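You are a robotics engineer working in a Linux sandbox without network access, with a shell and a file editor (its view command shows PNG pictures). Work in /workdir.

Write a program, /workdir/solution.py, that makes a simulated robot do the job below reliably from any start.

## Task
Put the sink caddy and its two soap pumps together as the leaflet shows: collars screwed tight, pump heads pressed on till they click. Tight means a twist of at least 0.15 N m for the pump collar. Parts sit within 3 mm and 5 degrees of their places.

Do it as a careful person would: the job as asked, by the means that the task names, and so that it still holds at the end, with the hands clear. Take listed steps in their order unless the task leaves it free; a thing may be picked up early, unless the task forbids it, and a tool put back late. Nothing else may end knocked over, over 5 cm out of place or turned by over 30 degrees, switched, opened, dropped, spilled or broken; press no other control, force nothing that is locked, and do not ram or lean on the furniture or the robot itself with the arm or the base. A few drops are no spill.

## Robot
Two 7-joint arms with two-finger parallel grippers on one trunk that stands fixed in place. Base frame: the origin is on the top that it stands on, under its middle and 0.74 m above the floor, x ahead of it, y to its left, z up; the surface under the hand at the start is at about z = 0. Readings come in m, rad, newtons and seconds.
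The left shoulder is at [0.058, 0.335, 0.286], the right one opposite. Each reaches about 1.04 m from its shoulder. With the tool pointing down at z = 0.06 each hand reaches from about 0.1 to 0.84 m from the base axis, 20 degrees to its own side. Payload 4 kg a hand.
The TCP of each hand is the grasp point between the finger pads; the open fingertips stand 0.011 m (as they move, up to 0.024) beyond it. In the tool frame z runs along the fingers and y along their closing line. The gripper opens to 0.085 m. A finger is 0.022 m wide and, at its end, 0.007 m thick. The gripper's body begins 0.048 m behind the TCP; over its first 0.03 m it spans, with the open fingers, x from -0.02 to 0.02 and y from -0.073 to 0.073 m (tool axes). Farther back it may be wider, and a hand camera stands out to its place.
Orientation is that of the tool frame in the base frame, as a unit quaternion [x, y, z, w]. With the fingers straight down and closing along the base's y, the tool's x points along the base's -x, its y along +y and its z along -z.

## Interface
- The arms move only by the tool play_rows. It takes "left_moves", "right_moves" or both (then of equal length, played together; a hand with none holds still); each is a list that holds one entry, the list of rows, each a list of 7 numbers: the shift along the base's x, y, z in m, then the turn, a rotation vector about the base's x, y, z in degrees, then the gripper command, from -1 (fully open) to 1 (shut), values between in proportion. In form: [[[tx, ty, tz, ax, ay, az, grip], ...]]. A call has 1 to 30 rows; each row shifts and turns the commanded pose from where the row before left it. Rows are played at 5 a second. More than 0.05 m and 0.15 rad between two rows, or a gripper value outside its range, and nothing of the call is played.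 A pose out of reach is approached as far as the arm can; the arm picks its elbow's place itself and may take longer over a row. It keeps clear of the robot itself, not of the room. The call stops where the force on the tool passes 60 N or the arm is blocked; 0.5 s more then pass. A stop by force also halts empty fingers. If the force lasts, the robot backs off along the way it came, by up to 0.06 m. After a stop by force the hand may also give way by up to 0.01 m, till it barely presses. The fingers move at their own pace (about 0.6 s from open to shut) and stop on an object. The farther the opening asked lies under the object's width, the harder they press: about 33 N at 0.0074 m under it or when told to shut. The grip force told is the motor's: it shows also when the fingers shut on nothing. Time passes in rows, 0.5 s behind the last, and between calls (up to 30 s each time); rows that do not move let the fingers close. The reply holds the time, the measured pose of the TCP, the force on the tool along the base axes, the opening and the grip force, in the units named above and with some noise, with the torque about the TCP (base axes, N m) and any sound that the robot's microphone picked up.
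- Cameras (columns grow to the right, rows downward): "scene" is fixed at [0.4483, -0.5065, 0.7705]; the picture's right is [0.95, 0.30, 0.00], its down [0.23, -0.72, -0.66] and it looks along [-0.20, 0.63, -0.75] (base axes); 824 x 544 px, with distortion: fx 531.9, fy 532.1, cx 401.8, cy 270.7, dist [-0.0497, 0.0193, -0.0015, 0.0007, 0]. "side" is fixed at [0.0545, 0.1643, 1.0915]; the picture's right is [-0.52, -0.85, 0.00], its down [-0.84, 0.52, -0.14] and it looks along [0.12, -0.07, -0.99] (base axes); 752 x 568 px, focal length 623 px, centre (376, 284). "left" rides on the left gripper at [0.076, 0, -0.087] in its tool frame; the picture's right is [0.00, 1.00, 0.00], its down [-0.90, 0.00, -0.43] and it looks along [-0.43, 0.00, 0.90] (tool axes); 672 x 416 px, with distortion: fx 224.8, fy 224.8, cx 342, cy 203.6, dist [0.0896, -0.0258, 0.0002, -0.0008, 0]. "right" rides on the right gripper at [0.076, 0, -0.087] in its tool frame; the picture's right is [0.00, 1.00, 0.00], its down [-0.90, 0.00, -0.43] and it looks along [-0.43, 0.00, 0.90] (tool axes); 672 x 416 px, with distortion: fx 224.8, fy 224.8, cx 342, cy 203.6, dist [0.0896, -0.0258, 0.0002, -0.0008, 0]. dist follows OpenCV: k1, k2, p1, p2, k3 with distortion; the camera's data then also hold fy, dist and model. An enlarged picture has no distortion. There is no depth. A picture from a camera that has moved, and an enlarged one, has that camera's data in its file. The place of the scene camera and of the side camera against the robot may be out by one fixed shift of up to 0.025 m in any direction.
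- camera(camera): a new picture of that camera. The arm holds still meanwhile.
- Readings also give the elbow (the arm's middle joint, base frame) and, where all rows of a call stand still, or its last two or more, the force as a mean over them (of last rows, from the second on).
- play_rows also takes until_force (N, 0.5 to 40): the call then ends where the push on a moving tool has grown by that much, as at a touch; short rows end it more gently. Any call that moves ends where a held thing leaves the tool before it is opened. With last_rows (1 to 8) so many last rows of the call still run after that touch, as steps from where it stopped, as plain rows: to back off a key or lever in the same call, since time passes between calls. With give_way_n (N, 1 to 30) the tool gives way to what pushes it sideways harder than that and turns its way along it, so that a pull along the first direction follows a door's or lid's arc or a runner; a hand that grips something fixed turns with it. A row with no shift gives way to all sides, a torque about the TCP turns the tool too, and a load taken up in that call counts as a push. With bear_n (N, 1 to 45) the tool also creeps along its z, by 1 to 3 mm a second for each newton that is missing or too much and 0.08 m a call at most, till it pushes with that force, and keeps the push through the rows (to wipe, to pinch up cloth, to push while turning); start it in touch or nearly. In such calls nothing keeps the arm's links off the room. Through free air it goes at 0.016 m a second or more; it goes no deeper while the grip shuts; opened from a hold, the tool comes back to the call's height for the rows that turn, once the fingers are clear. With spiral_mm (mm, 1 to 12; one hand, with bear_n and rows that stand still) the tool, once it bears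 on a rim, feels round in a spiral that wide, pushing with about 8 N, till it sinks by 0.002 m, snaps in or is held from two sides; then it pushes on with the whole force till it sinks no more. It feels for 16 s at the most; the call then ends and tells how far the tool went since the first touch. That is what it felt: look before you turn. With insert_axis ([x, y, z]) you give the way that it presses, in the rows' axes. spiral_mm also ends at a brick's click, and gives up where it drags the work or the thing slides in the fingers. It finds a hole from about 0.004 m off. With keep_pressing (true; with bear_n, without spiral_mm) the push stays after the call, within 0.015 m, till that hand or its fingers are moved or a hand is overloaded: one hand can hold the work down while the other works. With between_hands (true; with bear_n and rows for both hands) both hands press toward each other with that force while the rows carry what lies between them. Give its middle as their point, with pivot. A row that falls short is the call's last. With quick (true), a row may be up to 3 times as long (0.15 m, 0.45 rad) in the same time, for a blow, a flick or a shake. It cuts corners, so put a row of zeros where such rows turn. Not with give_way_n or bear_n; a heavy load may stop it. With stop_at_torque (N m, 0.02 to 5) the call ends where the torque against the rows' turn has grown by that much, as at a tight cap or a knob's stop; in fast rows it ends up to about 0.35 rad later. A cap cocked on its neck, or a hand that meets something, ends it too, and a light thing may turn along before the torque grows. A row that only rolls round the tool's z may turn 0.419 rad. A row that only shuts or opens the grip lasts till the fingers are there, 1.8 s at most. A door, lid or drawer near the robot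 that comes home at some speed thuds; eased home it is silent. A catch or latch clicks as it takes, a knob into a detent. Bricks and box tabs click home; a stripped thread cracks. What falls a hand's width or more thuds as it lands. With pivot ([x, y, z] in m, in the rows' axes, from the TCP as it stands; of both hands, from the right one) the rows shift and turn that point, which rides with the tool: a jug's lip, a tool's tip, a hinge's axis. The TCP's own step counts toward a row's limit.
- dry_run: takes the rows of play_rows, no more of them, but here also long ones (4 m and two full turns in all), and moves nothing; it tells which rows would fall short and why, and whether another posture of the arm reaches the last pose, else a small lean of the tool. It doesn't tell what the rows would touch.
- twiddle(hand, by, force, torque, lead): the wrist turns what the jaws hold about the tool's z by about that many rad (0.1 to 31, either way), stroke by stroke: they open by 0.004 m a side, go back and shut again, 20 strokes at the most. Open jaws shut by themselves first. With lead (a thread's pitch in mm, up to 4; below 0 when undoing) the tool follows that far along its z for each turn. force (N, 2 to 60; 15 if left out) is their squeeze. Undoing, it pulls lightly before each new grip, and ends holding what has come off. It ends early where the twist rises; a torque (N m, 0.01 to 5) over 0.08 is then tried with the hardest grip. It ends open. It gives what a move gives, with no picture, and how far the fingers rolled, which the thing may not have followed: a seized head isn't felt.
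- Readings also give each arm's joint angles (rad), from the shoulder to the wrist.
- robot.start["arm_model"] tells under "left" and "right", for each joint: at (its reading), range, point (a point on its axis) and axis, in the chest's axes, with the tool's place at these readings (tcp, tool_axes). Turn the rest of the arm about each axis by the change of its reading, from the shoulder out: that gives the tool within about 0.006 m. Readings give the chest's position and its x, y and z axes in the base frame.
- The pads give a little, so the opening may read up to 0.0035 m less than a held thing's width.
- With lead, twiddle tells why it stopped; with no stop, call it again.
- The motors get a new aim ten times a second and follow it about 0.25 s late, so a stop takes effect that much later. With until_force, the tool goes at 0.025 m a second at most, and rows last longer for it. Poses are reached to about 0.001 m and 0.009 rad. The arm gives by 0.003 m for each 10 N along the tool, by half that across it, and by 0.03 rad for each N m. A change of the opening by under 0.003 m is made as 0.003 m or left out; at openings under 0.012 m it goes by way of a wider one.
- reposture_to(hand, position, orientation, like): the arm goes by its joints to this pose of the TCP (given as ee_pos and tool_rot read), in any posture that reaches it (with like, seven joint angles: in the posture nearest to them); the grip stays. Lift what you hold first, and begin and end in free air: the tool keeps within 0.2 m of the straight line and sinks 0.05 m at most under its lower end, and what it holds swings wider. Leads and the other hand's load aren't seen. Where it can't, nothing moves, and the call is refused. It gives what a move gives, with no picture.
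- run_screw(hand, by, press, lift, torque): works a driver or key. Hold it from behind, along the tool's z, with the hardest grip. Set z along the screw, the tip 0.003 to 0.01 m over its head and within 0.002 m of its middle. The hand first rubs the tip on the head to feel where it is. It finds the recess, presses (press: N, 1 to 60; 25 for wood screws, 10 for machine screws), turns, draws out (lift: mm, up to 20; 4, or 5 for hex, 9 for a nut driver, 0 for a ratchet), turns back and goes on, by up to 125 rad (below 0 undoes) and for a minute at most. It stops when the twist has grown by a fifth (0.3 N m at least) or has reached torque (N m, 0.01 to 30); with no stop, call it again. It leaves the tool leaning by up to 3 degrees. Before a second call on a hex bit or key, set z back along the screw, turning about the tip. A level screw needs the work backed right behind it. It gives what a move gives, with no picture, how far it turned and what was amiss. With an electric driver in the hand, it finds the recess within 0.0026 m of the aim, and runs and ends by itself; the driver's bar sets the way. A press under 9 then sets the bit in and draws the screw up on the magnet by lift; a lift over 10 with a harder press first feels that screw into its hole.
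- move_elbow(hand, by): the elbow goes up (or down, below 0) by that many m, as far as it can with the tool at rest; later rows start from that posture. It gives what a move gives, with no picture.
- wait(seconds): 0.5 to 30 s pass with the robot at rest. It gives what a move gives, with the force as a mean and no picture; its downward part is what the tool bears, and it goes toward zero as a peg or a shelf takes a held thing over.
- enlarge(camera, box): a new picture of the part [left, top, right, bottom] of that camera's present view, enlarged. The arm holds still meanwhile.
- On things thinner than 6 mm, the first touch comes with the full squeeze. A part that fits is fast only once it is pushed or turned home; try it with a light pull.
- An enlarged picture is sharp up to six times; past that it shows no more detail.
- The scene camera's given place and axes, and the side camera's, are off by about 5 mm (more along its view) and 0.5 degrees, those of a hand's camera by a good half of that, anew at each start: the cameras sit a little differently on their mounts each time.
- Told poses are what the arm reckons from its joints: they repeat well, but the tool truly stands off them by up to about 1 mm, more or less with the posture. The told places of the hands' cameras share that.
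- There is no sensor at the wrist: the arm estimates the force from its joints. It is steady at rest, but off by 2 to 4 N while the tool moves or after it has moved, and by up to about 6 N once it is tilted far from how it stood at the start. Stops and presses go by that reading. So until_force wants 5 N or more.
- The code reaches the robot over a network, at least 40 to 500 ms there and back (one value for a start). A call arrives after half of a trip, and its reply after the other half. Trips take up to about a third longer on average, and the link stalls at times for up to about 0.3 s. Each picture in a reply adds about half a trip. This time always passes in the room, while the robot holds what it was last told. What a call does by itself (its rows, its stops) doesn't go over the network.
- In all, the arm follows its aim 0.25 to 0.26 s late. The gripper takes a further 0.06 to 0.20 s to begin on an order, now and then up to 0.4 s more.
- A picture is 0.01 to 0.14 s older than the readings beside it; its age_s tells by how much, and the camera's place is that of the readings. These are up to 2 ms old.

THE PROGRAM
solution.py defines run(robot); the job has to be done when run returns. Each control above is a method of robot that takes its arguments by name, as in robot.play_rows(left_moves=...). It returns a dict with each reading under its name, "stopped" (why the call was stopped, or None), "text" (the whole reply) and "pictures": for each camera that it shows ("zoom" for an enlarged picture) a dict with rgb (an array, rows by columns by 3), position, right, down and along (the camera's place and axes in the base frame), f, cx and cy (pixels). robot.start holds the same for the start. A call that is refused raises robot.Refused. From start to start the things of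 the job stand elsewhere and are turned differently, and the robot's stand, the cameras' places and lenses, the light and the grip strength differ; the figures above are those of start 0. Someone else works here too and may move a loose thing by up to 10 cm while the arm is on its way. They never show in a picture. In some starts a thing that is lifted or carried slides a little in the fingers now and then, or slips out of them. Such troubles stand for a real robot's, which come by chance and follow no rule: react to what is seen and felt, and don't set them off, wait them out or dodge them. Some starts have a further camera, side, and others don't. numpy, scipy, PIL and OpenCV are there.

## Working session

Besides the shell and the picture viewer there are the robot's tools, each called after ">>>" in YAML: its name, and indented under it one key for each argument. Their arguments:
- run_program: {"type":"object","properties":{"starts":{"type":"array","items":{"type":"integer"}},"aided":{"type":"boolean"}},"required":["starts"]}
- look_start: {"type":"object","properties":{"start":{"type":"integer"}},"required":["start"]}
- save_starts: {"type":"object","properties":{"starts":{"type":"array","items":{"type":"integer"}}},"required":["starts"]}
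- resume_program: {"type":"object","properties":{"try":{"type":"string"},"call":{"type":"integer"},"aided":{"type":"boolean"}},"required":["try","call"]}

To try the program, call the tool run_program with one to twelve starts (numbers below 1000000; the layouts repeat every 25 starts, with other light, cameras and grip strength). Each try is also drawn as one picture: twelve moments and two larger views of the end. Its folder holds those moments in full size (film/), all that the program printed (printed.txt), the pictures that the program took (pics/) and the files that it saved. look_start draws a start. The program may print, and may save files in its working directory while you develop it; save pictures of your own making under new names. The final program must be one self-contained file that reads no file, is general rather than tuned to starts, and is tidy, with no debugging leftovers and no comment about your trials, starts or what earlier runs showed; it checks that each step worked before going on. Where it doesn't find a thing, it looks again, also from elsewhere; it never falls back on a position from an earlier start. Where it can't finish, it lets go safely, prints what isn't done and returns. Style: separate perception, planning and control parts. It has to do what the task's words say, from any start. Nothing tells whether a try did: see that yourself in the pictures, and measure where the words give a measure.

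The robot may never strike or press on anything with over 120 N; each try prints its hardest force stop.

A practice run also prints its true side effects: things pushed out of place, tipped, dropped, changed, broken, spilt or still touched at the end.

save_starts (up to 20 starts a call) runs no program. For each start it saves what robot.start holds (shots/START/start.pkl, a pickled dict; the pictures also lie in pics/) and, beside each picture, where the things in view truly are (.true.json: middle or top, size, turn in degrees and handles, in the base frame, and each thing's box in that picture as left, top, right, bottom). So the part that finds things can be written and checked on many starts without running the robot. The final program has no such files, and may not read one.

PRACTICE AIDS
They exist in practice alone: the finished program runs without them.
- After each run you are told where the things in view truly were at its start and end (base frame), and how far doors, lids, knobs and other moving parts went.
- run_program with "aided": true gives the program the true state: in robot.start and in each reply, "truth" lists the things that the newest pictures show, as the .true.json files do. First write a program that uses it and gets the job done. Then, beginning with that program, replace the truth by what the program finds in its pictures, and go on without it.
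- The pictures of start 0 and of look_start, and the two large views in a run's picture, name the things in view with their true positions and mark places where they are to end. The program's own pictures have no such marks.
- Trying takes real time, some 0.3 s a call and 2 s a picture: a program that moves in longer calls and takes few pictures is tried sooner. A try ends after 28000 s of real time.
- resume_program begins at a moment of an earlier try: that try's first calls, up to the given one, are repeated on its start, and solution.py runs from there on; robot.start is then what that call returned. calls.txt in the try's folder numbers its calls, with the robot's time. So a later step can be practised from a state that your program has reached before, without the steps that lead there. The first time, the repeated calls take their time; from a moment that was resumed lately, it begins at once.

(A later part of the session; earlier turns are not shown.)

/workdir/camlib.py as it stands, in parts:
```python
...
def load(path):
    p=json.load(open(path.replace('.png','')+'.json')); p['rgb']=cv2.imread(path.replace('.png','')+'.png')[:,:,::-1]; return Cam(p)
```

```bash
cd /workdir && ls -la . src runs && cat src/00_head.py src/10_geometry.py
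```

```text
.:
total 108
drwxr-xr-x  8 agent agent  4096 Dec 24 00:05 .
drwxr-xr-x 22 root  root   4096 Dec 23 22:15 ..
-rw-r--r--  1 agent agent  1179 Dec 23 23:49 camlib.py
-rw-r--r--  1 agent agent  2348 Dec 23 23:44 devlib.py
-rw-r--r--  1 agent agent  1338 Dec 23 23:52 devlib2.py
-rw-r--r--  1 agent agent  1275 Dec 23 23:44 e1.py
-rw-r--r--  1 agent agent  1363 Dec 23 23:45 e2.py
-rw-r--r--  1 agent agent  1427 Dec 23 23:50 e3.py
-rw-r--r--  1 agent agent  1577 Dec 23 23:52 e4.py
-rw-r--r--  1 agent agent  1956 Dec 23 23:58 e5.py
-rw-r--r--  1 agent agent  2541 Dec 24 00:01 e6.py
-rw-r--r--  1 agent agent  1507 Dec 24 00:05 e7.py
-rw-r--r--  1 agent agent  6374 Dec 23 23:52 kin.py
-rw-r--r--  1 agent agent  1656 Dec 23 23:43 lay.py
-rwxr-xr-x  1 agent agent    90 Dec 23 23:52 mk.sh
-rw-r--r--  1 agent agent   784 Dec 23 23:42 mont.py
drwxr-xr-x  2 agent agent  4096 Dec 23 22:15 pics
drwxr-xr-x 12 agent agent  4096 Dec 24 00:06 runs
drwxr-xr-x 14 agent agent  4096 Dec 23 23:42 shots
-rw-r--r--  1 agent agent 11567 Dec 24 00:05 solution.py
drwxr-xr-x  2 agent agent  4096 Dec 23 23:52 src
drwxr-xr-x  3 agent agent  4096 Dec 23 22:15 start0
drwxr-xr-x  2 agent agent  4096 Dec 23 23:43 tmp

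runs:
total 48
drwxr-xr-x 12 agent agent 4096 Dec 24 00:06 .
drwxr-xr-x  8 agent agent 4096 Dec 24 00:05 ..
drwxr-xr-x  4 agent agent 4096 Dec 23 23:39 001_start0
drwxr-xr-x  4 agent agent 4096 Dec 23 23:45 003_start0
drwxr-xr-x  4 agent agent 4096 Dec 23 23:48 004_start0
drwxr-xr-x  4 agent agent 4096 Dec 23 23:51 005_start25
drwxr-xr-x  4 agent agent 4096 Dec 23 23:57 006_start0
drwxr-xr-x  4 agent agent 4096 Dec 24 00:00 007_start0
drwxr-xr-x  4 agent agent 4096 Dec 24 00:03 008_start0
drwxr-xr-x  4 agent agent 4096 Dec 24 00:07 009_start100
drwxr-xr-x  4 agent agent 4096 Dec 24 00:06 009_start50
drwxr-xr-x  4 agent agent 4096 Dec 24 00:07 009_start75

src:
total 20
drwxr-xr-x 2 agent agent 4096 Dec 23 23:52 .
drwxr-xr-x 8 agent agent 4096 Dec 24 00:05 ..
-rw-r--r-- 1 agent agent  150 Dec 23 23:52 00_head.py
-rw-r--r-- 1 agent agent 6224 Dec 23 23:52 10_geometry.py
import math

import cv2
import numpy as np
from scipy import ndimage, optimize
from scipy.spatial.transform import Rotation

STRAIGHTEST_ELBOW = 0.3

# ======================================================================================
# Geometry
# ======================================================================================

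UP = np.array([0.0, 0.0, 1.0])
FINGERS_DOWN = np.diag([-1.0, 1.0, -1.0])


def turn(axis, angle):
    """Rotation matrices about one axis by one angle or by an array of angles."""
    return Rotation.from_rotvec(np.multiply.outer(angle, np.asarray(axis, float))).as_matrix()


def heading(angle):
    return np.array([math.cos(angle), math.sin(angle), 0.0])


def wrap(angle, period=2 * math.pi):
    return (angle + period / 2) % period - period / 2


def unit(v):
    return v / np.maximum(np.linalg.norm(v, axis=-1, keepdims=True), 1e-12)


class Pose:
    """A rigid transform: rotation matrix R and position p."""

    def __init__(self, p=(0.0, 0.0, 0.0), R=None):
        self.p = np.array(p, float)
        self.R = np.eye(3) if R is None else np.array(R, float)

    def __matmul__(self, other):
        return Pose(self.p + self.R @ other.p, self.R @ other.R)

    def inverse(self):
        return Pose(-self.R.T @ self.p, self.R.T)

    def apply(self, points):
        return np.asarray(points, float) @ self.R.T + self.p

    def shifted(self, shift):
        return Pose(self.p + shift, self.R)

    def raised(self, height):
        return self.shifted(UP * height)

    def step_to(self, other):
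        """The shift and the rotation vector that lead to the other pose."""
        return other.p - self.p, Rotation.from_matrix(other.R @ self.R.T).as_rotvec()

    def toward(self, other, share):
        shift, spin = self.step_to(other)
        return Pose(self.p + share * shift, Rotation.from_rotvec(share * spin).as_matrix() @ self.R)

    @property
    def yaw(self):
        return math.atan2(self.R[1, 0] - self.R[0, 1], self.R[0, 0] + self.R[1, 1])

    @property
    def lean(self):
        return math.acos(np.clip(self.R[2, 2], -1, 1))


def upright(p, yaw=0.0):
    return Pose(p, turn(UP, yaw))


def tool_axes(camera_side, pitch=0.0):
    """Fingers down with the camera toward `camera_side`; a pitch over 0 leans the wrist that way."""
    return turn(UP, camera_side + math.pi) @ FINGERS_DOWN @ turn([0, 1, 0], -pitch)


# ======================================================================================
# Arm kinematics
# ======================================================================================

class Kinematics:
    """One arm, built from the robot's own description; works on batches of poses."""

    def __init__(self, start, side):
        model = start["arm_model"][side]
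        chest = Pose(start["chest position"], np.array(start["chest axes"]).T)
        self.at = np.array(model["at"])
        self.limits = np.array(model["range"])
        self.points = chest.apply(model["point"])
        self.axes = unit(np.array(model["axis"]) @ chest.R.T)
        self.tcp = Pose(start[side + "_ee_pos"], Rotation.from_quat(start[side + "_tool_rot"]).as_matrix())
        self.shoulder = np.array([*self.points[0, :2], self.points[1, 2]])
        self.upper = np.linalg.norm(self.points[3] - self.points[1])
        self.fore = np.linalg.norm(self.points[5] - self.points[3])
        self.hand = np.linalg.norm(self.tcp.p - self.points[5])
        self.rest = self.forward(np.array([[0, 0.5, 0, 1.3, 0, math.pi - 1.8, 0]]))

    def forward(self, q):
        """Tool positions, tool axes, joint points and joint axes for rows of joint angles."""
        R, p = np.tile(np.eye(3), (len(q), 1, 1)), np.zeros((len(q), 3))
        points, axes = [], []
        for j in range(7):
            points.append(p + R @ self.points[j])
            axes.append(R @ self.axes[j])
            R = R @ turn(self.axes[j], q[:, j] - self.at[j])
            p = points[-1] - R @ self.points[j]
        return p + R @ self.tcp.p, R @ self.tcp.R, np.stack(points, 1), np.stack(axes, 1)

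    def _guess(self, p, R):
        """Joint angles of an arm without offsets whose elbow stands straight up."""
        _, rest_R, rest_points, rest_axes = (x[0] for x in self.rest)
        reach = p - R[:, :, 2] * self.hand - self.shoulder
        span = np.clip(np.linalg.norm(reach, axis=1), self.upper - self.fore + 0.02, self.upper + self.fore - 0.004)
        q = np.zeros((len(p), 7))
        ahead = rest_points[5] - self.shoulder
        azimuth = np.arctan2(reach[:, 1], reach[:, 0]) - math.atan2(ahead[1], ahead[0])
        q[:, 0] = wrap(azimuth * rest_axes[0, 2])
        q[:, 3] = np.arccos((span ** 2 - self.upper ** 2 - self.fore ** 2) / (2 * self.upper * self.fore))
        q[:, 1] = (np.arctan2(np.hypot(reach[:, 0], reach[:, 1]), reach[:, 2])
                   - np.arctan2(self.fore * np.sin(q[:, 3]), self.upper + self.fore * np.cos(q[:, 3])))
        _, straight, _, axes = self.forward(q)
        frame = np.stack([np.cross(axes[:, 5], axes[:, 4]), axes[:, 5], axes[:, 4]], 2)
        M = frame.transpose(0, 2, 1) @ R @ straight.transpose(0, 2, 1) @ frame
        q[:, 4] = np.arctan2(M[:, 1, 2], M[:, 0, 2])
        q[:, 5] = np.arccos(np.clip(M[:, 2, 2], -1, 1))
        q[:, 6] = np.arctan2(M[:, 2, 1], -M[:, 2, 0]) * np.sign(np.sum(axes[:, 4] * axes[:, 6], 1))
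        return q

    def inverse(self, p, R):
        """Elbow-up joint angles for tool poses, and their room to the joint limits (under 0: no reach)."""
        q = self._guess(p, R)
        free = [0, 1, 3, 4, 5, 6]
        for _ in range(5):
            at, axes_now, points, axes = self.forward(q)
            error = np.c_[p - at, Rotation.from_matrix(R @ axes_now.transpose(0, 2, 1)).as_rotvec()]
            J = np.concatenate([np.cross(axes, at[:, None] - points), axes], 2)[:, free]
            step = np.linalg.solve(J @ J.transpose(0, 2, 1) + 1e-5 * np.eye(6), J @ error[..., None])
            q[:, free] += np.clip(step[..., 0], -0.3, 0.3)
        q = wrap(q)
        room = np.minimum(q - self.limits[:, 0], self.limits[:, 1] - q)
        room[:, 3] = np.minimum(room[:, 3], q[:, 3] - STRAIGHTEST_ELBOW)
        return q, np.where(np.linalg.norm(error, axis=1) < 0.002, room.min(1), -1.0)

    def solve(self, pose):
        q, room = self.inverse(pose.p[None], pose.R[None])
        return q[0], room[0]
```

```bash
cd /workdir && cat lay.py camlib.py mont.py mk.sh devlib.py devlib2.py; python3 -c "
import json
d=json.load(open('shots/0/pics/000_scene.true.json'))
print(json.dumps(d,indent=0)[:3000])
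"; ls shots/0 shots/0/pics
```

```text
import pickle, json, glob, numpy as np, cv2
from mont import mont
def things(i):
    th={}
    for f in glob.glob(f'shots/{i}/pics/*.true.json'):
        for t in json.load(open(f))['things']:
            th[(t['name'],tuple(t['centre']))]=t
    return [th[k] for k in sorted(th)]
if __name__=='__main__':
  ims=[]
  for i in range(12):
    d=pickle.load(open(f'shots/{i}/start.pkl','rb'))
    im=np.full((400,740,3),255,np.uint8); S=380
    P=lambda x,y:(int(310-y*S),int(290-x*S))
    for p in [(0.06,0.33),(0.06,-0.33),(0,0)]: cv2.circle(im,P(*p),int(0.046*S),(150,150,150),-1)
    for g in np.arange(-1.1,1,0.1):
        cv2.line(im,P(g,-2),P(g,2),(235,235,235)); cv2.line(im,P(-2,g),P(2,g),(235,235,235))
    T=things(i)
    for t in T:
        c=np.array(t['centre'][:2]); a=np.radians(t['yaw']); R=np.array([[np.cos(a),-np.sin(a)],[np.sin(a),np.cos(a)]])
        s=np.array(t['size'][:2])/2
        pts=[P(*(c+R@(s*k))) for k in ([1,1],[1,-1],[-1,-1],[-1,1])]
        cv2.polylines(im,[np.array(pts)],True,(0,0,0))
        cv2.putText(im,t['name'].replace('pump ','').replace('soap bottle','')[:9],(P(*c)[0]+5,P(*c)[1]),0,0.33,(200,0,0))
    for h in ('left','right'): cv2.drawMarker(im,P(*d[h+'_ee_pos'][:2]),(0,0,255))
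    ims.append(im)
    print(i,len(T),[(t['name'],t['centre'],t['yaw']) for t in T if t['name'] in('sink caddy','leaflet')], sorted(set(t['name'] for t in T if 'pump' not in t['name'] and 'bottle' not in t['name'])))
    print('    ',sorted(set((t['name'],tuple(t['size'])) for t in T if 'pump' in t['name'])) if i in(3,7) else '')
  mont(ims[:6],2,'tmp/a.png',1,list(range(6))); mont(ims[6:],2,'tmp/b.png',1,list(range(6,12)))
import numpy as np, cv2, json, pickle
class Cam:
    def __init__(s,p):
        s.rgb=p.get('rgb'); s.c=np.array(p['position'],float); s.R=np.array([p['right'],p['down'],p['along']],float)
        s.f=p['f']; s.fy=p.get('fy',p['f']); s.cx=p['cx']; s.cy=p['cy']; s.d=np.array(p.get('dist',[0]*5),float)
    def proj(s,P):
        q=(np.asarray(P,float)-s.c)@s.R.T; z=np.maximum(q[...,2],1e-3); x=q[...,0]/z; y=q[...,1]/z
        r2=x*x+y*y; k1,k2,p1,p2,k3=s.d; k=1+k1*r2+k2*r2**2+k3*r2**3
        u=s.cx+s.f*(x*k+2*p1*x*y+p2*(r2+2*x*x)); v=s.cy+s.fy*(y*k+p1*(r2+2*y*y)+2*p2*x*y)
        bad=(q[...,2]<0.01)|(r2>3.2)
        return np.stack([np.where(bad,-1e4,u),np.where(bad,-1e4,v)],-1)
    def ray(s,uv):
        K=np.array([[s.f,0,s.cx],[0,s.fy,s.cy],[0,0,1]]); n=cv2.undistortPoints(np.array(uv,float).reshape(-1,1,2),K,s.d).reshape(-1,2)
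        r=np.c_[n,np.ones(len(n))]@s.R; return r/np.linalg.norm(r,axis=1,keepdims=True)
    def plane(s,uv,axis,val):
        r=s.ray(uv); return s.c+r*((val-s.c[axis])/r[:,axis])[:,None]
def load(path):
    p=json.load(open(path.replace('.png','')+'.json')); p['rgb']=cv2.imread(path.replace('.png','')+'.png')[:,:,::-1]; return Cam(p)
import sys, cv2, numpy as np
def mont(ims, cols, out, scale=1.0, labels=None):
    ims=[cv2.imread(i) if isinstance(i,str) else i for i in ims]
    ims=[cv2.resize(i,None,fx=scale,fy=scale,interpolation=cv2.INTER_AREA if scale<1 else cv2.INTER_CUBIC) for i in ims]
    h=max(i.shape[0] for i in ims); w=max(i.shape[1] for i in ims)
    rows=(len(ims)+cols-1)//cols
    o=np.zeros((rows*h,cols*w,3),np.uint8)
    for k,i in enumerate(ims):
        i=i.copy()
        if labels: cv2.putText(i,str(labels[k]),(4,16),0,0.5,(0,255,255),1)
        o[k//cols*h:k//cols*h+i.shape[0],k%cols*w:k%cols*w+i.shape[1]]=i
    cv2.imwrite(out,o)
if __name__=='__main__':
    import os
    mont(sys.argv[4:],int(sys.argv[2]),sys.argv[1],float(sys.argv[3]),[os.path.basename(a) for a in sys.argv[4:]])
#!/bin/bash
cat src/00_head.py src/10_geometry.py devlib.py devlib2.py "$1" > solution.py
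import numpy as np, time, os, pickle
from scipy.spatial.transform import Rotation as Rot
def Rdown(yaw=0,tilt=0):
    # yaw deg about base z from the start orientation; tilt deg about tool y
    return Rot.from_euler('z',yaw,degrees=True).as_matrix()@np.diag([-1.,1,-1])@Rot.from_euler('y',tilt,degrees=True).as_matrix()
class D:
    def __init__(s,robot):
        s.r=robot; s.last=robot.start; s.g={'left':-1,'right':-1}; s.truth=robot.start.get('truth')
    def call(s,name,**k):
        t=time.time(); r=getattr(s.r,name)(**k)
        if 'left_ee_pos' in r: s.last=r
        if r.get('truth'): s.truth=r['truth']
        s.dt=time.time()-t
        return r
    def pose(s,h): return np.array(s.last[h+'_ee_pos']),Rot.from_quat(s.last[h+'_tool_rot']).as_matrix()
    def rows(s,h,p,R,step=0.04,rstep=0.14,g=None):
        p0,R0=s.pose(h); d=np.array(p)-p0; rv=Rot.from_matrix(R@R0.T).as_rotvec()
        n=max(1,int(np.ceil(max(np.linalg.norm(d)/step,np.linalg.norm(rv)/rstep))))
        return [[*map(float,d/n),*map(float,np.degrees(rv)/n),s.g[h] if g is None else g]]*n
    def move(s,h,p,R=None,step=0.04,**k):
        if R is None: R=s.pose(h)[1]
        rows=s.rows(h,p,R,step)
        for i in range(0,len(rows),30):
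            r=s.call('play_rows',**{h+'_moves':[rows[i:i+30]]},**k)
            if r['stopped']: break
        print('move',h,np.round(p,4),'->',r[h+'_ee_pos'],'F',r[h+'_ft_force'],'w',r[h+'_gripper_width'],r['stopped'],'t',r['t'],'real %.1f'%s.dt)
        return r
    def grip(s,h,g,n=4):
        s.g[h]=g
        r=s.call('play_rows',**{h+'_moves':[[[0,0,0,0,0,0,g]]*n]})
        print('grip',h,g,r[h+'_gripper_width'],r[h+'_grasp_force'],r[h+'_ee_pos'],r[h+'_ft_force'],r['stopped']); return r
    def zoom(s,h,P,half):
        p,R=s.pose(h); c=p+R@[0.076,0,-0.087]; q=R.T@(np.array(P)-c)
        x=q[1]; y=q@[-0.9022,0,-0.4314]; z=q@[-0.4314,0,0.9022]
        a,b=x/z,y/z; r2=a*a+b*b; k=1+0.0896*r2-0.0258*r2*r2
        u,v=342+224.8*a*k,203.6+224.8*b*k; hh=half/z*224.8; hw=hh*672/416
        box=[int(max(0,u-hw)),int(max(0,v-hh)),int(min(672,u+hw)),int(min(416,v+hh))]
        r=s.call('enlarge',camera=h,box=box); print('zoom',box,r['text'][:80],'real %.1f'%s.dt); return r
    def campose(s,P,dist,yaw,tilt=0):
        R=Rdown(yaw,tilt); c=np.array(P)-dist*(R@[-0.4314,0,0.9022]); return c-R@[0.076,0,-0.087],R
class E(D):
    def __init__(s,robot):
        D.__init__(s,robot); 
        if 'arm_model' not in robot.start: st=pickle.load(open('/workdir/shots/0/start.pkl','rb'))
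        else: st=robot.start
        s.k={h:Kinematics(st,h) for h in ('left','right')}
    def rp(s,h,p,R):
        q,room=s.k[h].solve(Pose(p,R))
        r=s.call('reposture_to',hand=h,position=list(map(float,p)),orientation=list(map(float,Rot.from_matrix(R).as_quat())),like=list(map(float,q)))
        print('rp',h,np.round(p,4),'err',np.round(1000*(r[h+'_ee_pos']-np.array(p)),1),'dq',np.round(r[h+'_joint angles']-q,2),'t',r['t'],'real %.1f'%s.dt,r['stopped']); return r
    def fine(s,h,p,R,n=3):
        e=[]
        for i in range(n):
            r=s.call('play_rows',**{h+'_moves':[s.rows(h,p,R,0.02)]}); a,b=s.pose(h)
            e.append((np.round(1000*(a-p),1).tolist(),round(1000*Rot.from_matrix(b@R.T).magnitude(),1)))
            if np.linalg.norm(a-p)<0.00025: break
        print('fine',e,r[h+'_ft_force'])
    def find(s,name,near):
        s.call('camera',camera='side')
        return min((t for t in s.truth if t['name']==name),key=lambda t:np.hypot(*(np.array(t['centre'][:2])-near[:2])))
    def show(s,r): print('   ',{k:v for k,v in r.items() if k not in('text','truth','pictures') and not k.startswith(('left','chest','right_j','right_el'))})
{
"time_s": 0.0,
"things": [
{
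"name": "sink caddy",
"centre": [
0.3,
0.078,
0.018
],
"size": [
0.232,
0.08,
0.036
],
"yaw": -168.0,
"tilt": 0,
"foot_top_z": [
0.0,
0.036
],
"box": [
341,
266,
475,
322
]
},
{
"name": "amber soap bottle",
"centre": [
0.216,
0.221,
0.052
],
"size": [
0.052,
0.052,
0.104
],
"yaw": -105.0,
"tilt": 0,
"foot_top_z": [
0.0,
0.104
],
"box": [
370,
192,
407,
248
]
},
{
"name": "pump barrel",
"centre": [
0.224,
-0.188,
0.072
],
"size": [
0.025,
0.025,
0.107
],
"yaw": 153.0,
"tilt": 0,
"foot_top_z": [
0.018,
0.125
],
"box": [
291,
371,
310,
398
]
},
{
"name": "pump spring",
"centre": [
0.14,
0.229,
0.013
],
"size": [
0.012,
0.012,
0.026
],
"yaw": -145.0,
"tilt": 0,
"foot_top_z": [
0.0,
0.026
],
"box": [
352,
215,
358,
227
]
},
{
"name": "pump plunger",
"centre": [
0.143,
-0.147,
0.041
],
"size": [
0.012,
0.012,
0.054
],
"yaw": 153.0,
"tilt": 0,
"foot_top_z": [
0.014,
0.068
],
"box": [
265,
358,
274,
373
]
},
{
"name": "green soap bottle",
"centre": [
0.311,
-0.231,
0.052
],
"size": [
0.052,
0.052,
0.104
],
"yaw": -24.0,
"tilt": 0,
"foot_top_z": [
0.0,
0.104
],
"box": [
324,
413,
379,
484
]
},
{
"name": "pump barrel",
"centre": [
0.184,
-0.168,
0.072
],
"size": [
0.025,
0.025,
0.107
],
"yaw": 153.0,
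"tilt": 0,
"foot_top_z": [
0.018,
0.125
],
"box": [
272,
352,
291,
380
]
},
{
"name": "pump spring",
"centre": [
0.415,
-0.238,
0.013
],
"size": [
0.012,
0.012,
0.026
],
"yaw": 7.0,
"tilt": 0,
"foot_top_z": [
0.0,
0.026
],
"box": [
418,
477,
426,
491
]
},
{
"name": "pump plunger",
"centre": [
0.108,
-0.129,
0.041
],
"size": [
0.012,
0.012,
0.054
],
"yaw": 153.0,
"tilt": 0,
"foot_top_z": [
0.014,
0.068
],
"box": [
250,
342,
263,
363
]
},
{
"name": "brush cup",
"centre": [
0.207,
0.382,
0.024
],
"size": [
0.052,
0.052,
0.048
],
"yaw": 62.0,
"tilt": 0,
"foot_top_z": [
0.0,
0.048
],
"box": [
396,
160,
420,
193
]
},
{
"name": "pot brush",
"centre": [
0.374,
0.276,
0.041
],
"size": [
0.043,
0.043,
0.081
],
"yaw": 76.0,
"tilt": 0,
"foot_top_z": [
0.0,
0.081
],
"box": [
461,
200,
485,
242
]
},
{
"name": "pump collar",
"centre": [
0.296,
0.287,
0.015
],
"size": [
0.033,
0.033,
0.03
],
"yaw": 55.0,
"tilt": 0,
"foot_top_z": [
0.0,
0.03
],
"box": [
428,
210,
436,
227
]
},
{
"name": "pump head",
"centre": [
0.368,
0.349,
0.012
],
"size": [
0.026,
0.053,
0.024
],
"yaw": -153.0,
"tilt": 0,
"foot_top_z": [
0.0,
0.024
],
"box": [
473,
195,
486,
216
]
},
{
"name": "pump collar",
"centre": [
0.098,
0.074,
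0.015
],
"size": [
0.033,
0.033,
0.03
],
"yaw": -171.0,
"tilt": 0,
"foot_top_z": [
0.0,
0.03
],
"box": [
294,
260,
315,
283
]
},
{
"name": "pump head",
"centre": [
0.492,
-0.011,
0.012
],
"size": [
0.026,
0.053,
0.024
],
"yaw": -60.0,
"tilt": 0,
"foot_top_z": [
0.0,
0.024
],
"box": [
491,
352,
524,
371
]
},
{
"name": "thumb nut",
"centre": [
0.385,
0.608,
0.008
],
"size": [
0.026,
0.026,
0.016
],
"yaw": 180.0,
"tilt": 0,
"foot_top_z": [
0.0,
0.016
],
"box": [
507,
134,
513,
144
]
}
]
}
shots/0:
pics
start.pkl

shots/0/pics:
000_left.json
000_left.png
000_left.true.json
000_right.json
000_right.png
000_right.true.json
000_scene.json
000_scene.png
000_scene.true.json
000_side.json
000_side.png
000_side.true.json
```

View /workdir/start0/pics/000_scene.png

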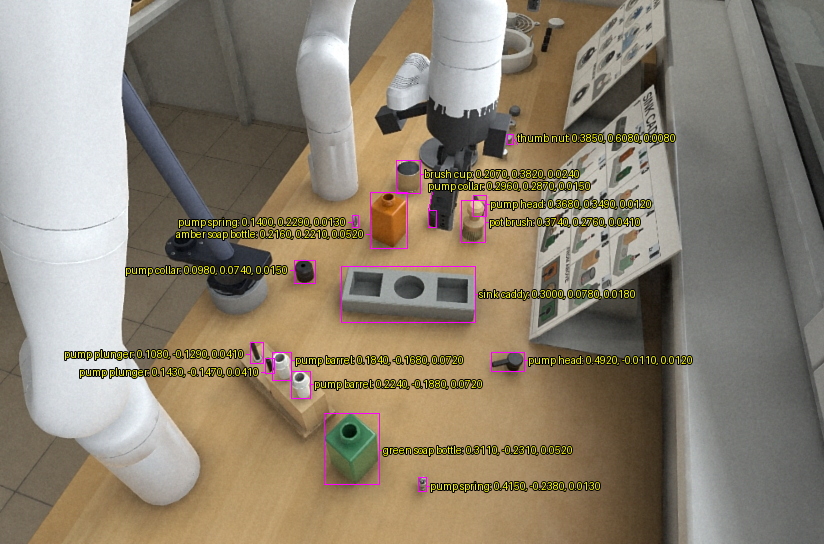

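View /workdir/start0/pics/000_right.png

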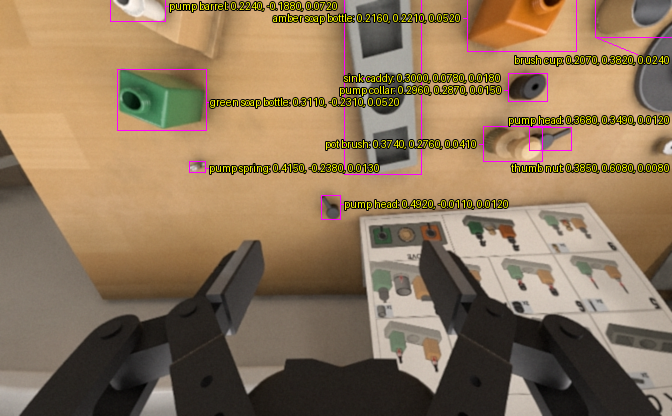

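```bash
cd /workdir && cat e6.py e7.py; cat runs/008_start0/printed.txt | cut -c1-220 | head -60; python3 lay.py >/dev/null; ls runs/*/pics | head -80
```

```text
def run(robot):
    d=E(robot); rad=np.radians; H='right'
    G=lambda w:1-2*w/0.085
    T=np.array([0.3752,0.0947,0])
    def zs(P,half,cam='scene'):
        c=st['pictures'][cam]; q=np.array([c['right'],c['down'],c['along']])@(np.array(P)-c['position']); u,v=c['cx']+c['f']*q[0]/q[2],c['cy']+c['f']*q[1]/q[2]; h=half/q[2]*c['f']
        d.call('enlarge',camera=cam,box=[int(u-h*1.5),int(v-h),int(u+h*1.5),int(v+h)])
    st=pickle.load(open('/workdir/shots/0/start.pkl','rb'))
    def pick(H,P,z,a,w,g=1):
        R=tool_axes(rad(a)); d.grip(H,G(w),1); d.move(H,[P[0],P[1],0.22],R); d.fine(H,np.array([P[0],P[1],z+0.03]),R,1); d.fine(H,np.array([P[0],P[1],z]),R); d.grip(H,g,1)
        d.zoom(H,[P[0],P[1],z-0.015],0.025); d.move(H,[P[0],P[1],0.22],step=0.03)
    def put(H,O,T,z0,z1,a,half,zc,w,f=6):
        R=tool_axes(rad(a)); d.move(H,[T[0],T[1],0.22],R); d.fine(H,np.array([T[0],T[1],z0]),R)
        d.zoom(O,[T[0],T[1],z0-zc],half); d.zoom(H,[T[0],T[1],z0-0.03],0.035)
        d.show(d.move(H,[T[0],T[1],z1],step=0.005,until_force=f))
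        d.zoom(O,[T[0],T[1],0.135],0.03)
        if w: d.grip(H,G(w),2); d.move(H,[T[0],T[1],0.22],step=0.02); d.zoom(H,[T[0],T[1],0.13],0.03); print([t for t in d.truth if np.hypot(*(t['centre'][:2]-T[:2]))<0.02])
    T=np.array([0.3755,0.095,0])
    d.move('left',[0.45,0.45,0.35],Rdown(-60)); d.move('right',[0.3,0.1,0.25],tool_axes(rad(170)))
    pick('right',[0.14,0.229],0.040,170,0.03)
    def put2(H,T,z0,z1,a,w,f=6):
        R=tool_axes(rad(a)); d.move(H,[T[0],T[1],0.22],R); d.fine(H,np.array([T[0],T[1],z0]),R)
        zs([T[0],T[1],0.15],0.05)
        d.show(d.move(H,[T[0],T[1],z1],step=0.005,until_force=f))
        zs([T[0],T[1],0.15],0.05)
        if w: d.grip(H,G(w),2); d.move(H,[T[0]+0.05*math.cos(rad(a+180)),T[1]+0.05*math.sin(rad(a+180)),0.22],step=0.02); d.zoom(H,[T[0],T[1],0.13],0.03); print([t for t in d.truth if np.hypot(*(t['centre'][:2]-T[:2]))<0.02])
    put2('right',T,0.17,0.14,170,0.02)
    d.move('right',[0.45,-0.35,0.3],tool_axes(rad(90)))
    d.move('left',[0.35,0.15,0.28],tool_axes(rad(30))); d.move('left',[0.2,-0.05,0.25],tool_axes(rad(-27)))
    pick('left',[0.1435,-0.147],0.078,-27,0.03); put2('left',T,0.195,0.14,-27,0.02)
    p,R=d.campose([T[0],T[1],0.17],0.25,-100,-64.45+15); d.move('left',[0.35,0.25,0.3]); d.rp('left',p+[0,0,0.03],R); d.move('left',p,R)
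    d.zoom('left',[T[0],T[1],0.135],0.04)
    d.move('right',[0.3,-0.05,0.25],tool_axes(rad(90)))
    pick('right',[0.098,0.074],0.034,90,0.05); put('right','left',T,0.21,0.11,0,0.04,0.035,0)
def run(robot):
    d=E(robot); rad=np.radians; H='right'; t0=time.time(); print('begin',t0)
    aim=np.array(d.last['right_ee_pos'])
    def row(rows,**k):
        nonlocal aim
        r=d.call('play_rows',right_moves=[[[*x,0,0,0,d.g[H]] for x in rows]],**k); aim=aim+np.sum(rows,0)
        print(np.round(1000*np.sum(rows,0),1),'err',np.round(1000*(r['right_ee_pos']-aim),1),r['right_tool_rot'],r['right_ft_force'])
    row([[0,-0.03,-0.02]]*4)
    for i in range(4): row([[0,0,-0.005]])
    row([[0,0,0]]*3); row([[0,0,0]]*8)
    row([[0.0005,0,-0.003]]);row([[0.0005,0,-0.003]]);row([[0,0.0005,-0.003]]);row([[0,0.0005,-0.003]]);row([[0,-0.0005,-0.003]]);row([[0,-0.0005,-0.003]])
    for i in range(4): row([[0.0005,0,0]])
    for i in range(4): row([[0,0.0005,0]])
    row([[0,0,-0.005]]*4,until_force=6); row([[0,0,-0.002]]*4,until_force=6); row([[0,0,0.005]]*4); row([[0,0,-0.005]]*4)
    # carry the caddy
    ax=heading(rad(12)); C=np.array([0.3,0.078,0]); R=tool_axes(rad(12)); n=heading(rad(102))
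    d.grip(H,-1,1); d.move(H,C+[0,0,0.15],R); d.fine(H,C+[0,0,0.06],R); d.move(H,C+[0,0,0.025],R,step=0.005,until_force=8); d.grip(H,1,1)
    print(d.call('wait',seconds=1)['right_ft_force'])
    d.move(H,C+[0,0,0.05],R,step=0.005); print(d.call('wait',seconds=1)['right_ft_force']); d.call('camera',camera='right')
    d.move(H,C+[0,-0.1,0.05],tool_axes(rad(-25)),step=0.01);d.move(H,C+[0,-0.1,0.02],step=0.005,until_force=6); d.grip(H,-1,1); d.move(H,C+[0,-0.1,0.2])
    print('end',time.time())
move left [0.45 0.45 0.35] -> [0.4499, 0.4508, 0.3503] F [-1.2, -1.9, 0.3] w 0.0851 None t 98.6 real 1.9
move right [0.3  0.1  0.25] -> [0.3168, 0.0795, 0.2611] F [2.4, -0.6, -0.9] w 0.0851 None t 102.0 real 2.6
grip right 0.2941176470588236 0.0301 0.1 [0.317, 0.0793, 0.2611] [2.4, -0.5, -0.9] None
move right [0.14  0.229 0.22 ] -> [0.3157, 0.0799, 0.2602] F [1.8, -1.2, -2.0] w 0.0301 None t 104.3 real 0.8
fine [([172.8, -148.0, 186.6], 292.9)] [1.5, -1.2, -0.6]
fine [([167.1, -145.4, 208.8], 287.4), ([164.7, -145.0, 205.6], 287.4), ([162.4, -143.9, 202.2], 288.0)] [1.3, 0.7, -1.1]
grip right 1 0.0 25.0 [0.3025, 0.085, 0.242] [1.3, 0.7, -1.2] None
zoom [457, 0, 531, 34] 9.76 times; it has an f, cx and cy of its own real 1.0
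move right [0.14  0.229 0.22 ] -> [0.2991, 0.0868, 0.2407] F [0.9, 1.0, -1.0] w 0.0 None t 110.2 real 0.9
move right [0.3755 0.095  0.22  ] -> [0.3016, 0.0862, 0.2407] F [1.4, 0.7, -1.1] w 0.0 None t 111.1 real 0.8
fine [([-71.2, -9.4, 66.8], 278.7), ([-68.1, -10.3, 64.3], 270.5), ([-65.5, -10.9, 61.8], 270.5)] [1.2, 0.3, -1.8]
move right [0.3755 0.095  0.14  ] -> [0.3693, 0.0942, 0.149] F [2.9, -0.8, 0.8] w 0.0 stopped in row 23 (right hand): the force on the tool changed by as much as was asked; the commanded pose now lies on the row's line, 
    {'stopped': "stopped in row 23 (right hand): the force on the tool changed by as much as was asked; the commanded pose now lies on the row's line, as far along as the tool got", 't': 119.1, 'right_ee_pos': [0.3693, 0
grip right 0.5294117647058824 0.0198 0.2 [0.3681, 0.0941, 0.1483] [1.0, -1.6, 0.1] None
move right [0.4247 0.0863 0.22  ] -> [0.4184, 0.0845, 0.2122] F [2.0, -0.9, -0.2] w 0.0198 None t 122.2 real 2.1
zoom [292, 104, 423, 185] 5.18 times; it has an f, cx and cy of its own real 0.9
[{'name': 'pump barrel', 'centre': [0.375, 0.094, 0.072], 'size': [0.025, 0.025, 0.107], 'yaw': 106.0, 'tilt': 0, 'foot_top_z': [0.018, 0.125]}, {'name': 'green soap bottle', 'centre': [0.375, 0.094, 0.06], 'size': [0.05
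move right [ 0.45 -0.35  0.3 ] -> [0.4199, 0.0588, 0.2165] F [1.2, -0.4, 0.5] w 0.0198 None t 123.3 real 0.7
move left [0.35 0.15 0.28] -> [0.3499, 0.15, 0.2801] F [1.5, 0.1, 0.0] w 0.0851 None t 126.4 real 1.9
move left [ 0.2  -0.05  0.25] -> [0.343, 0.1373, 0.2783] F [14.5, 13.4, 0.2] w 0.0851 None t 127.2 real 0.9
grip left 0.2941176470588236 0.0304 2.9 [0.344, 0.1353, 0.2831] [12.6, 10.5, 8.0] None
move left [ 0.1435 -0.147   0.22  ] -> [0.344, 0.1354, 0.2831] F [12.7, 10.5, 7.9] w 0.0304 None t 129.3 real 0.8
fine [([200.5, 282.4, 175.1], 938.4)] [12.6, 10.6, 8.0]
fine [([200.5, 282.4, 205.1], 938.4), ([200.5, 282.4, 205.1], 938.4), ([200.5, 282.4, 205.1], 938.4)] [12.6, 10.5, 8.0]
grip left 1 0.0 27.0 [0.3376, 0.1337, 0.2764] [1.2, 4.1, -0.2] None
zoom [410, 298, 452, 324] 16.14 times; it has an f, cx and cy of its own real 1.6
move left [ 0.1435 -0.147   0.22  ] -> [0.3373, 0.1335, 0.2766] F [0.7, 3.5, -0.7] w 0.0 None t 135.1 real 1.2
move left [0.3755 0.095  0.22  ] -> [0.3381, 0.1327, 0.2765] F [0.3, 5.7, 0.9] w 0.0 None t 135.9 real 1.0
fine [([-37.5, 37.8, 81.5], 882.2), ([-37.5, 37.8, 81.5], 882.2), ([-37.5, 37.8, 81.5], 882.2)] [0.4, 5.6, 0.7]
move left [0.3755 0.095  0.14  ] -> [0.3387, 0.1327, 0.2757] F [-0.1, 6.3, 2.1] w 0.0 None t 139.6 real 1.5
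    {'stopped': None, 't': 139.6, 'right_ee_pos': [0.4208, 0.0578, 0.216], 'right_tool_rot': [-0.009, 1.0, 0.027, 0.011], 'right_ft_force': [-0.4, -7.4, -3.4], 'right_ft_torque': [1.1, -0.06, 0.54], 'right_gripper_width'
grip left 0.5294117647058824 0.0198 0.0 [0.3367, 0.1316, 0.2742] [-0.1, 3.8, -1.2] None
move left [0.3309 0.1177 0.22  ] -> [0.3367, 0.1316, 0.2741] F [-0.1, 3.8, -1.2] w 0.0198 None t 142.3 real 1.7
zoom [341, 124, 435, 182] 7.24 times; it has an f, cx and cy of its own real 1.1
[{'name': 'pump barrel', 'centre': [0.375, 0.094, 0.072], 'size': [0.025, 0.025, 0.107], 'yaw': 106.0, 'tilt': 0, 'foot_top_z': [0.018, 0.125]}, {'name': 'green soap bottle', 'centre': [0.375, 0.094, 0.06], 'size': [0.05
move left [0.35 0.25 0.3 ] -> [0.3508, 0.248, 0.3016] F [0.1, -1.3, 1.0] w 0.0198 None t 144.8 real 2.0
rp left [0.3974 0.2191 0.2659] err [-0.1  0.   0.1] dq [-0.05  0.2  -0.5   0.57 -0.62 -0.32  1.63] t 148.5 real 3.1 None
move left [0.3974 0.2191 0.2359] -> [0.3975, 0.219, 0.2357] F [1.3, -1.3, -1.4] w 0.0198 None t 149.3 real 0.7
zoom [287, 139, 399, 208] 6.03 times; it has an f, cx and cy of its own real 1.8
move right [ 0.3  -0.05  0.25] -> [0.4195, 0.058, 0.2164] F [1.0, -1.8, -0.5] w 0.0198 None t 150.6 real 0.9
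grip right -0.17647058823529416 0.0499 0.0 [0.4195, 0.058, 0.2163] [1.0, -1.7, -0.4] None
move right [0.098 0.074 0.22 ] -> [0.417, 0.0568, 0.2163] F [0.8, -2.0, -0.1] w 0.0499 None t 152.7 real 0.7
fine [([316.1, -18.0, 151.1], 1563.2)] [1.6, -2.7, -0.3]
fine [([313.2, -18.8, 180.1], 1555.4), ([310.7, -19.9, 179.0], 1555.4), ([307.7, -20.5, 177.7], 1543.3)] [2.2, -1.5, -0.6]
grip right 1 0.0 26.6 [0.4056, 0.0536, 0.2115] [1.9, -2.0, -0.8] None
Traceback (most recent call last):
  File "solution.py", line 247, in run
    pick('right',[0.098,0.074],0.034,90,0.05); put('right','left',T,0.21,0.11,0,0.04,0.035,0)
    ~~~~^^^^^^^^^^^^^^^^^^^^^^^^^^^^^^^^^^^^^
  File "solution.py", line 224, in pick
    d.zoom(H,[P[0],P[1],z-0.015],0.025); d.move(H,[P[0],P[1],0.22],step=0.03)
    ~~~~~~^^^^^^^^^^^^^^^^^^^^^^^^^^^^^
  File "solution.py", line 190, in zoom
    r=s.call('enlarge',camera=h,box=box); print('zoom',box,r['text'][:80],'real %.1f'%s.dt); return r
  File "solution.py", line 162, in call
    t=time.time(); r=getattr(s.r,name)(**k)
runs/001_start0/pics:
000_left.json
000_left.png
000_right.json
000_right.png
000_scene.json
000_scene.png
000_side.json
000_side.png
001_zoom.json
001_zoom.png
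002_zoom.json
002_zoom.png
003_zoom.json
003_zoom.png
004_zoom.json
004_zoom.png
005_zoom.json
005_zoom.png
006_zoom.json
006_zoom.png

runs/003_start0/pics:
000_left.json
000_left.png
000_right.json
000_right.png
000_scene.json
000_scene.png
000_side.json
000_side.png
006_zoom.json
006_zoom.png
009_zoom.json
009_zoom.png
013_zoom.json
013_zoom.png
016_right.json
016_right.png
017_zoom.json
017_zoom.png
018_zoom.json
018_zoom.png
020_zoom.json
020_zoom.png
021_zoom.json
021_zoom.png
022_scene.json
022_scene.png

runs/004_start0/pics:
000_left.json
000_left.png
000_right.json
000_right.png
000_scene.json
000_scene.png
000_side.json
000_side.png
005_zoom.json
005_zoom.png
008_zoom.json
008_zoom.png
010_zoom.json
010_zoom.png
012_zoom.json
012_zoom.png
015_zoom.json
015_zoom.png
021_zoom.json
021_zoom.png
025_zoom.json
025_zoom.png
026_zoom.json
026_zoom.png
037_zoom.json
037_zoom.png
041_zoom.json
041_zoom.png
042_zoom.json
```

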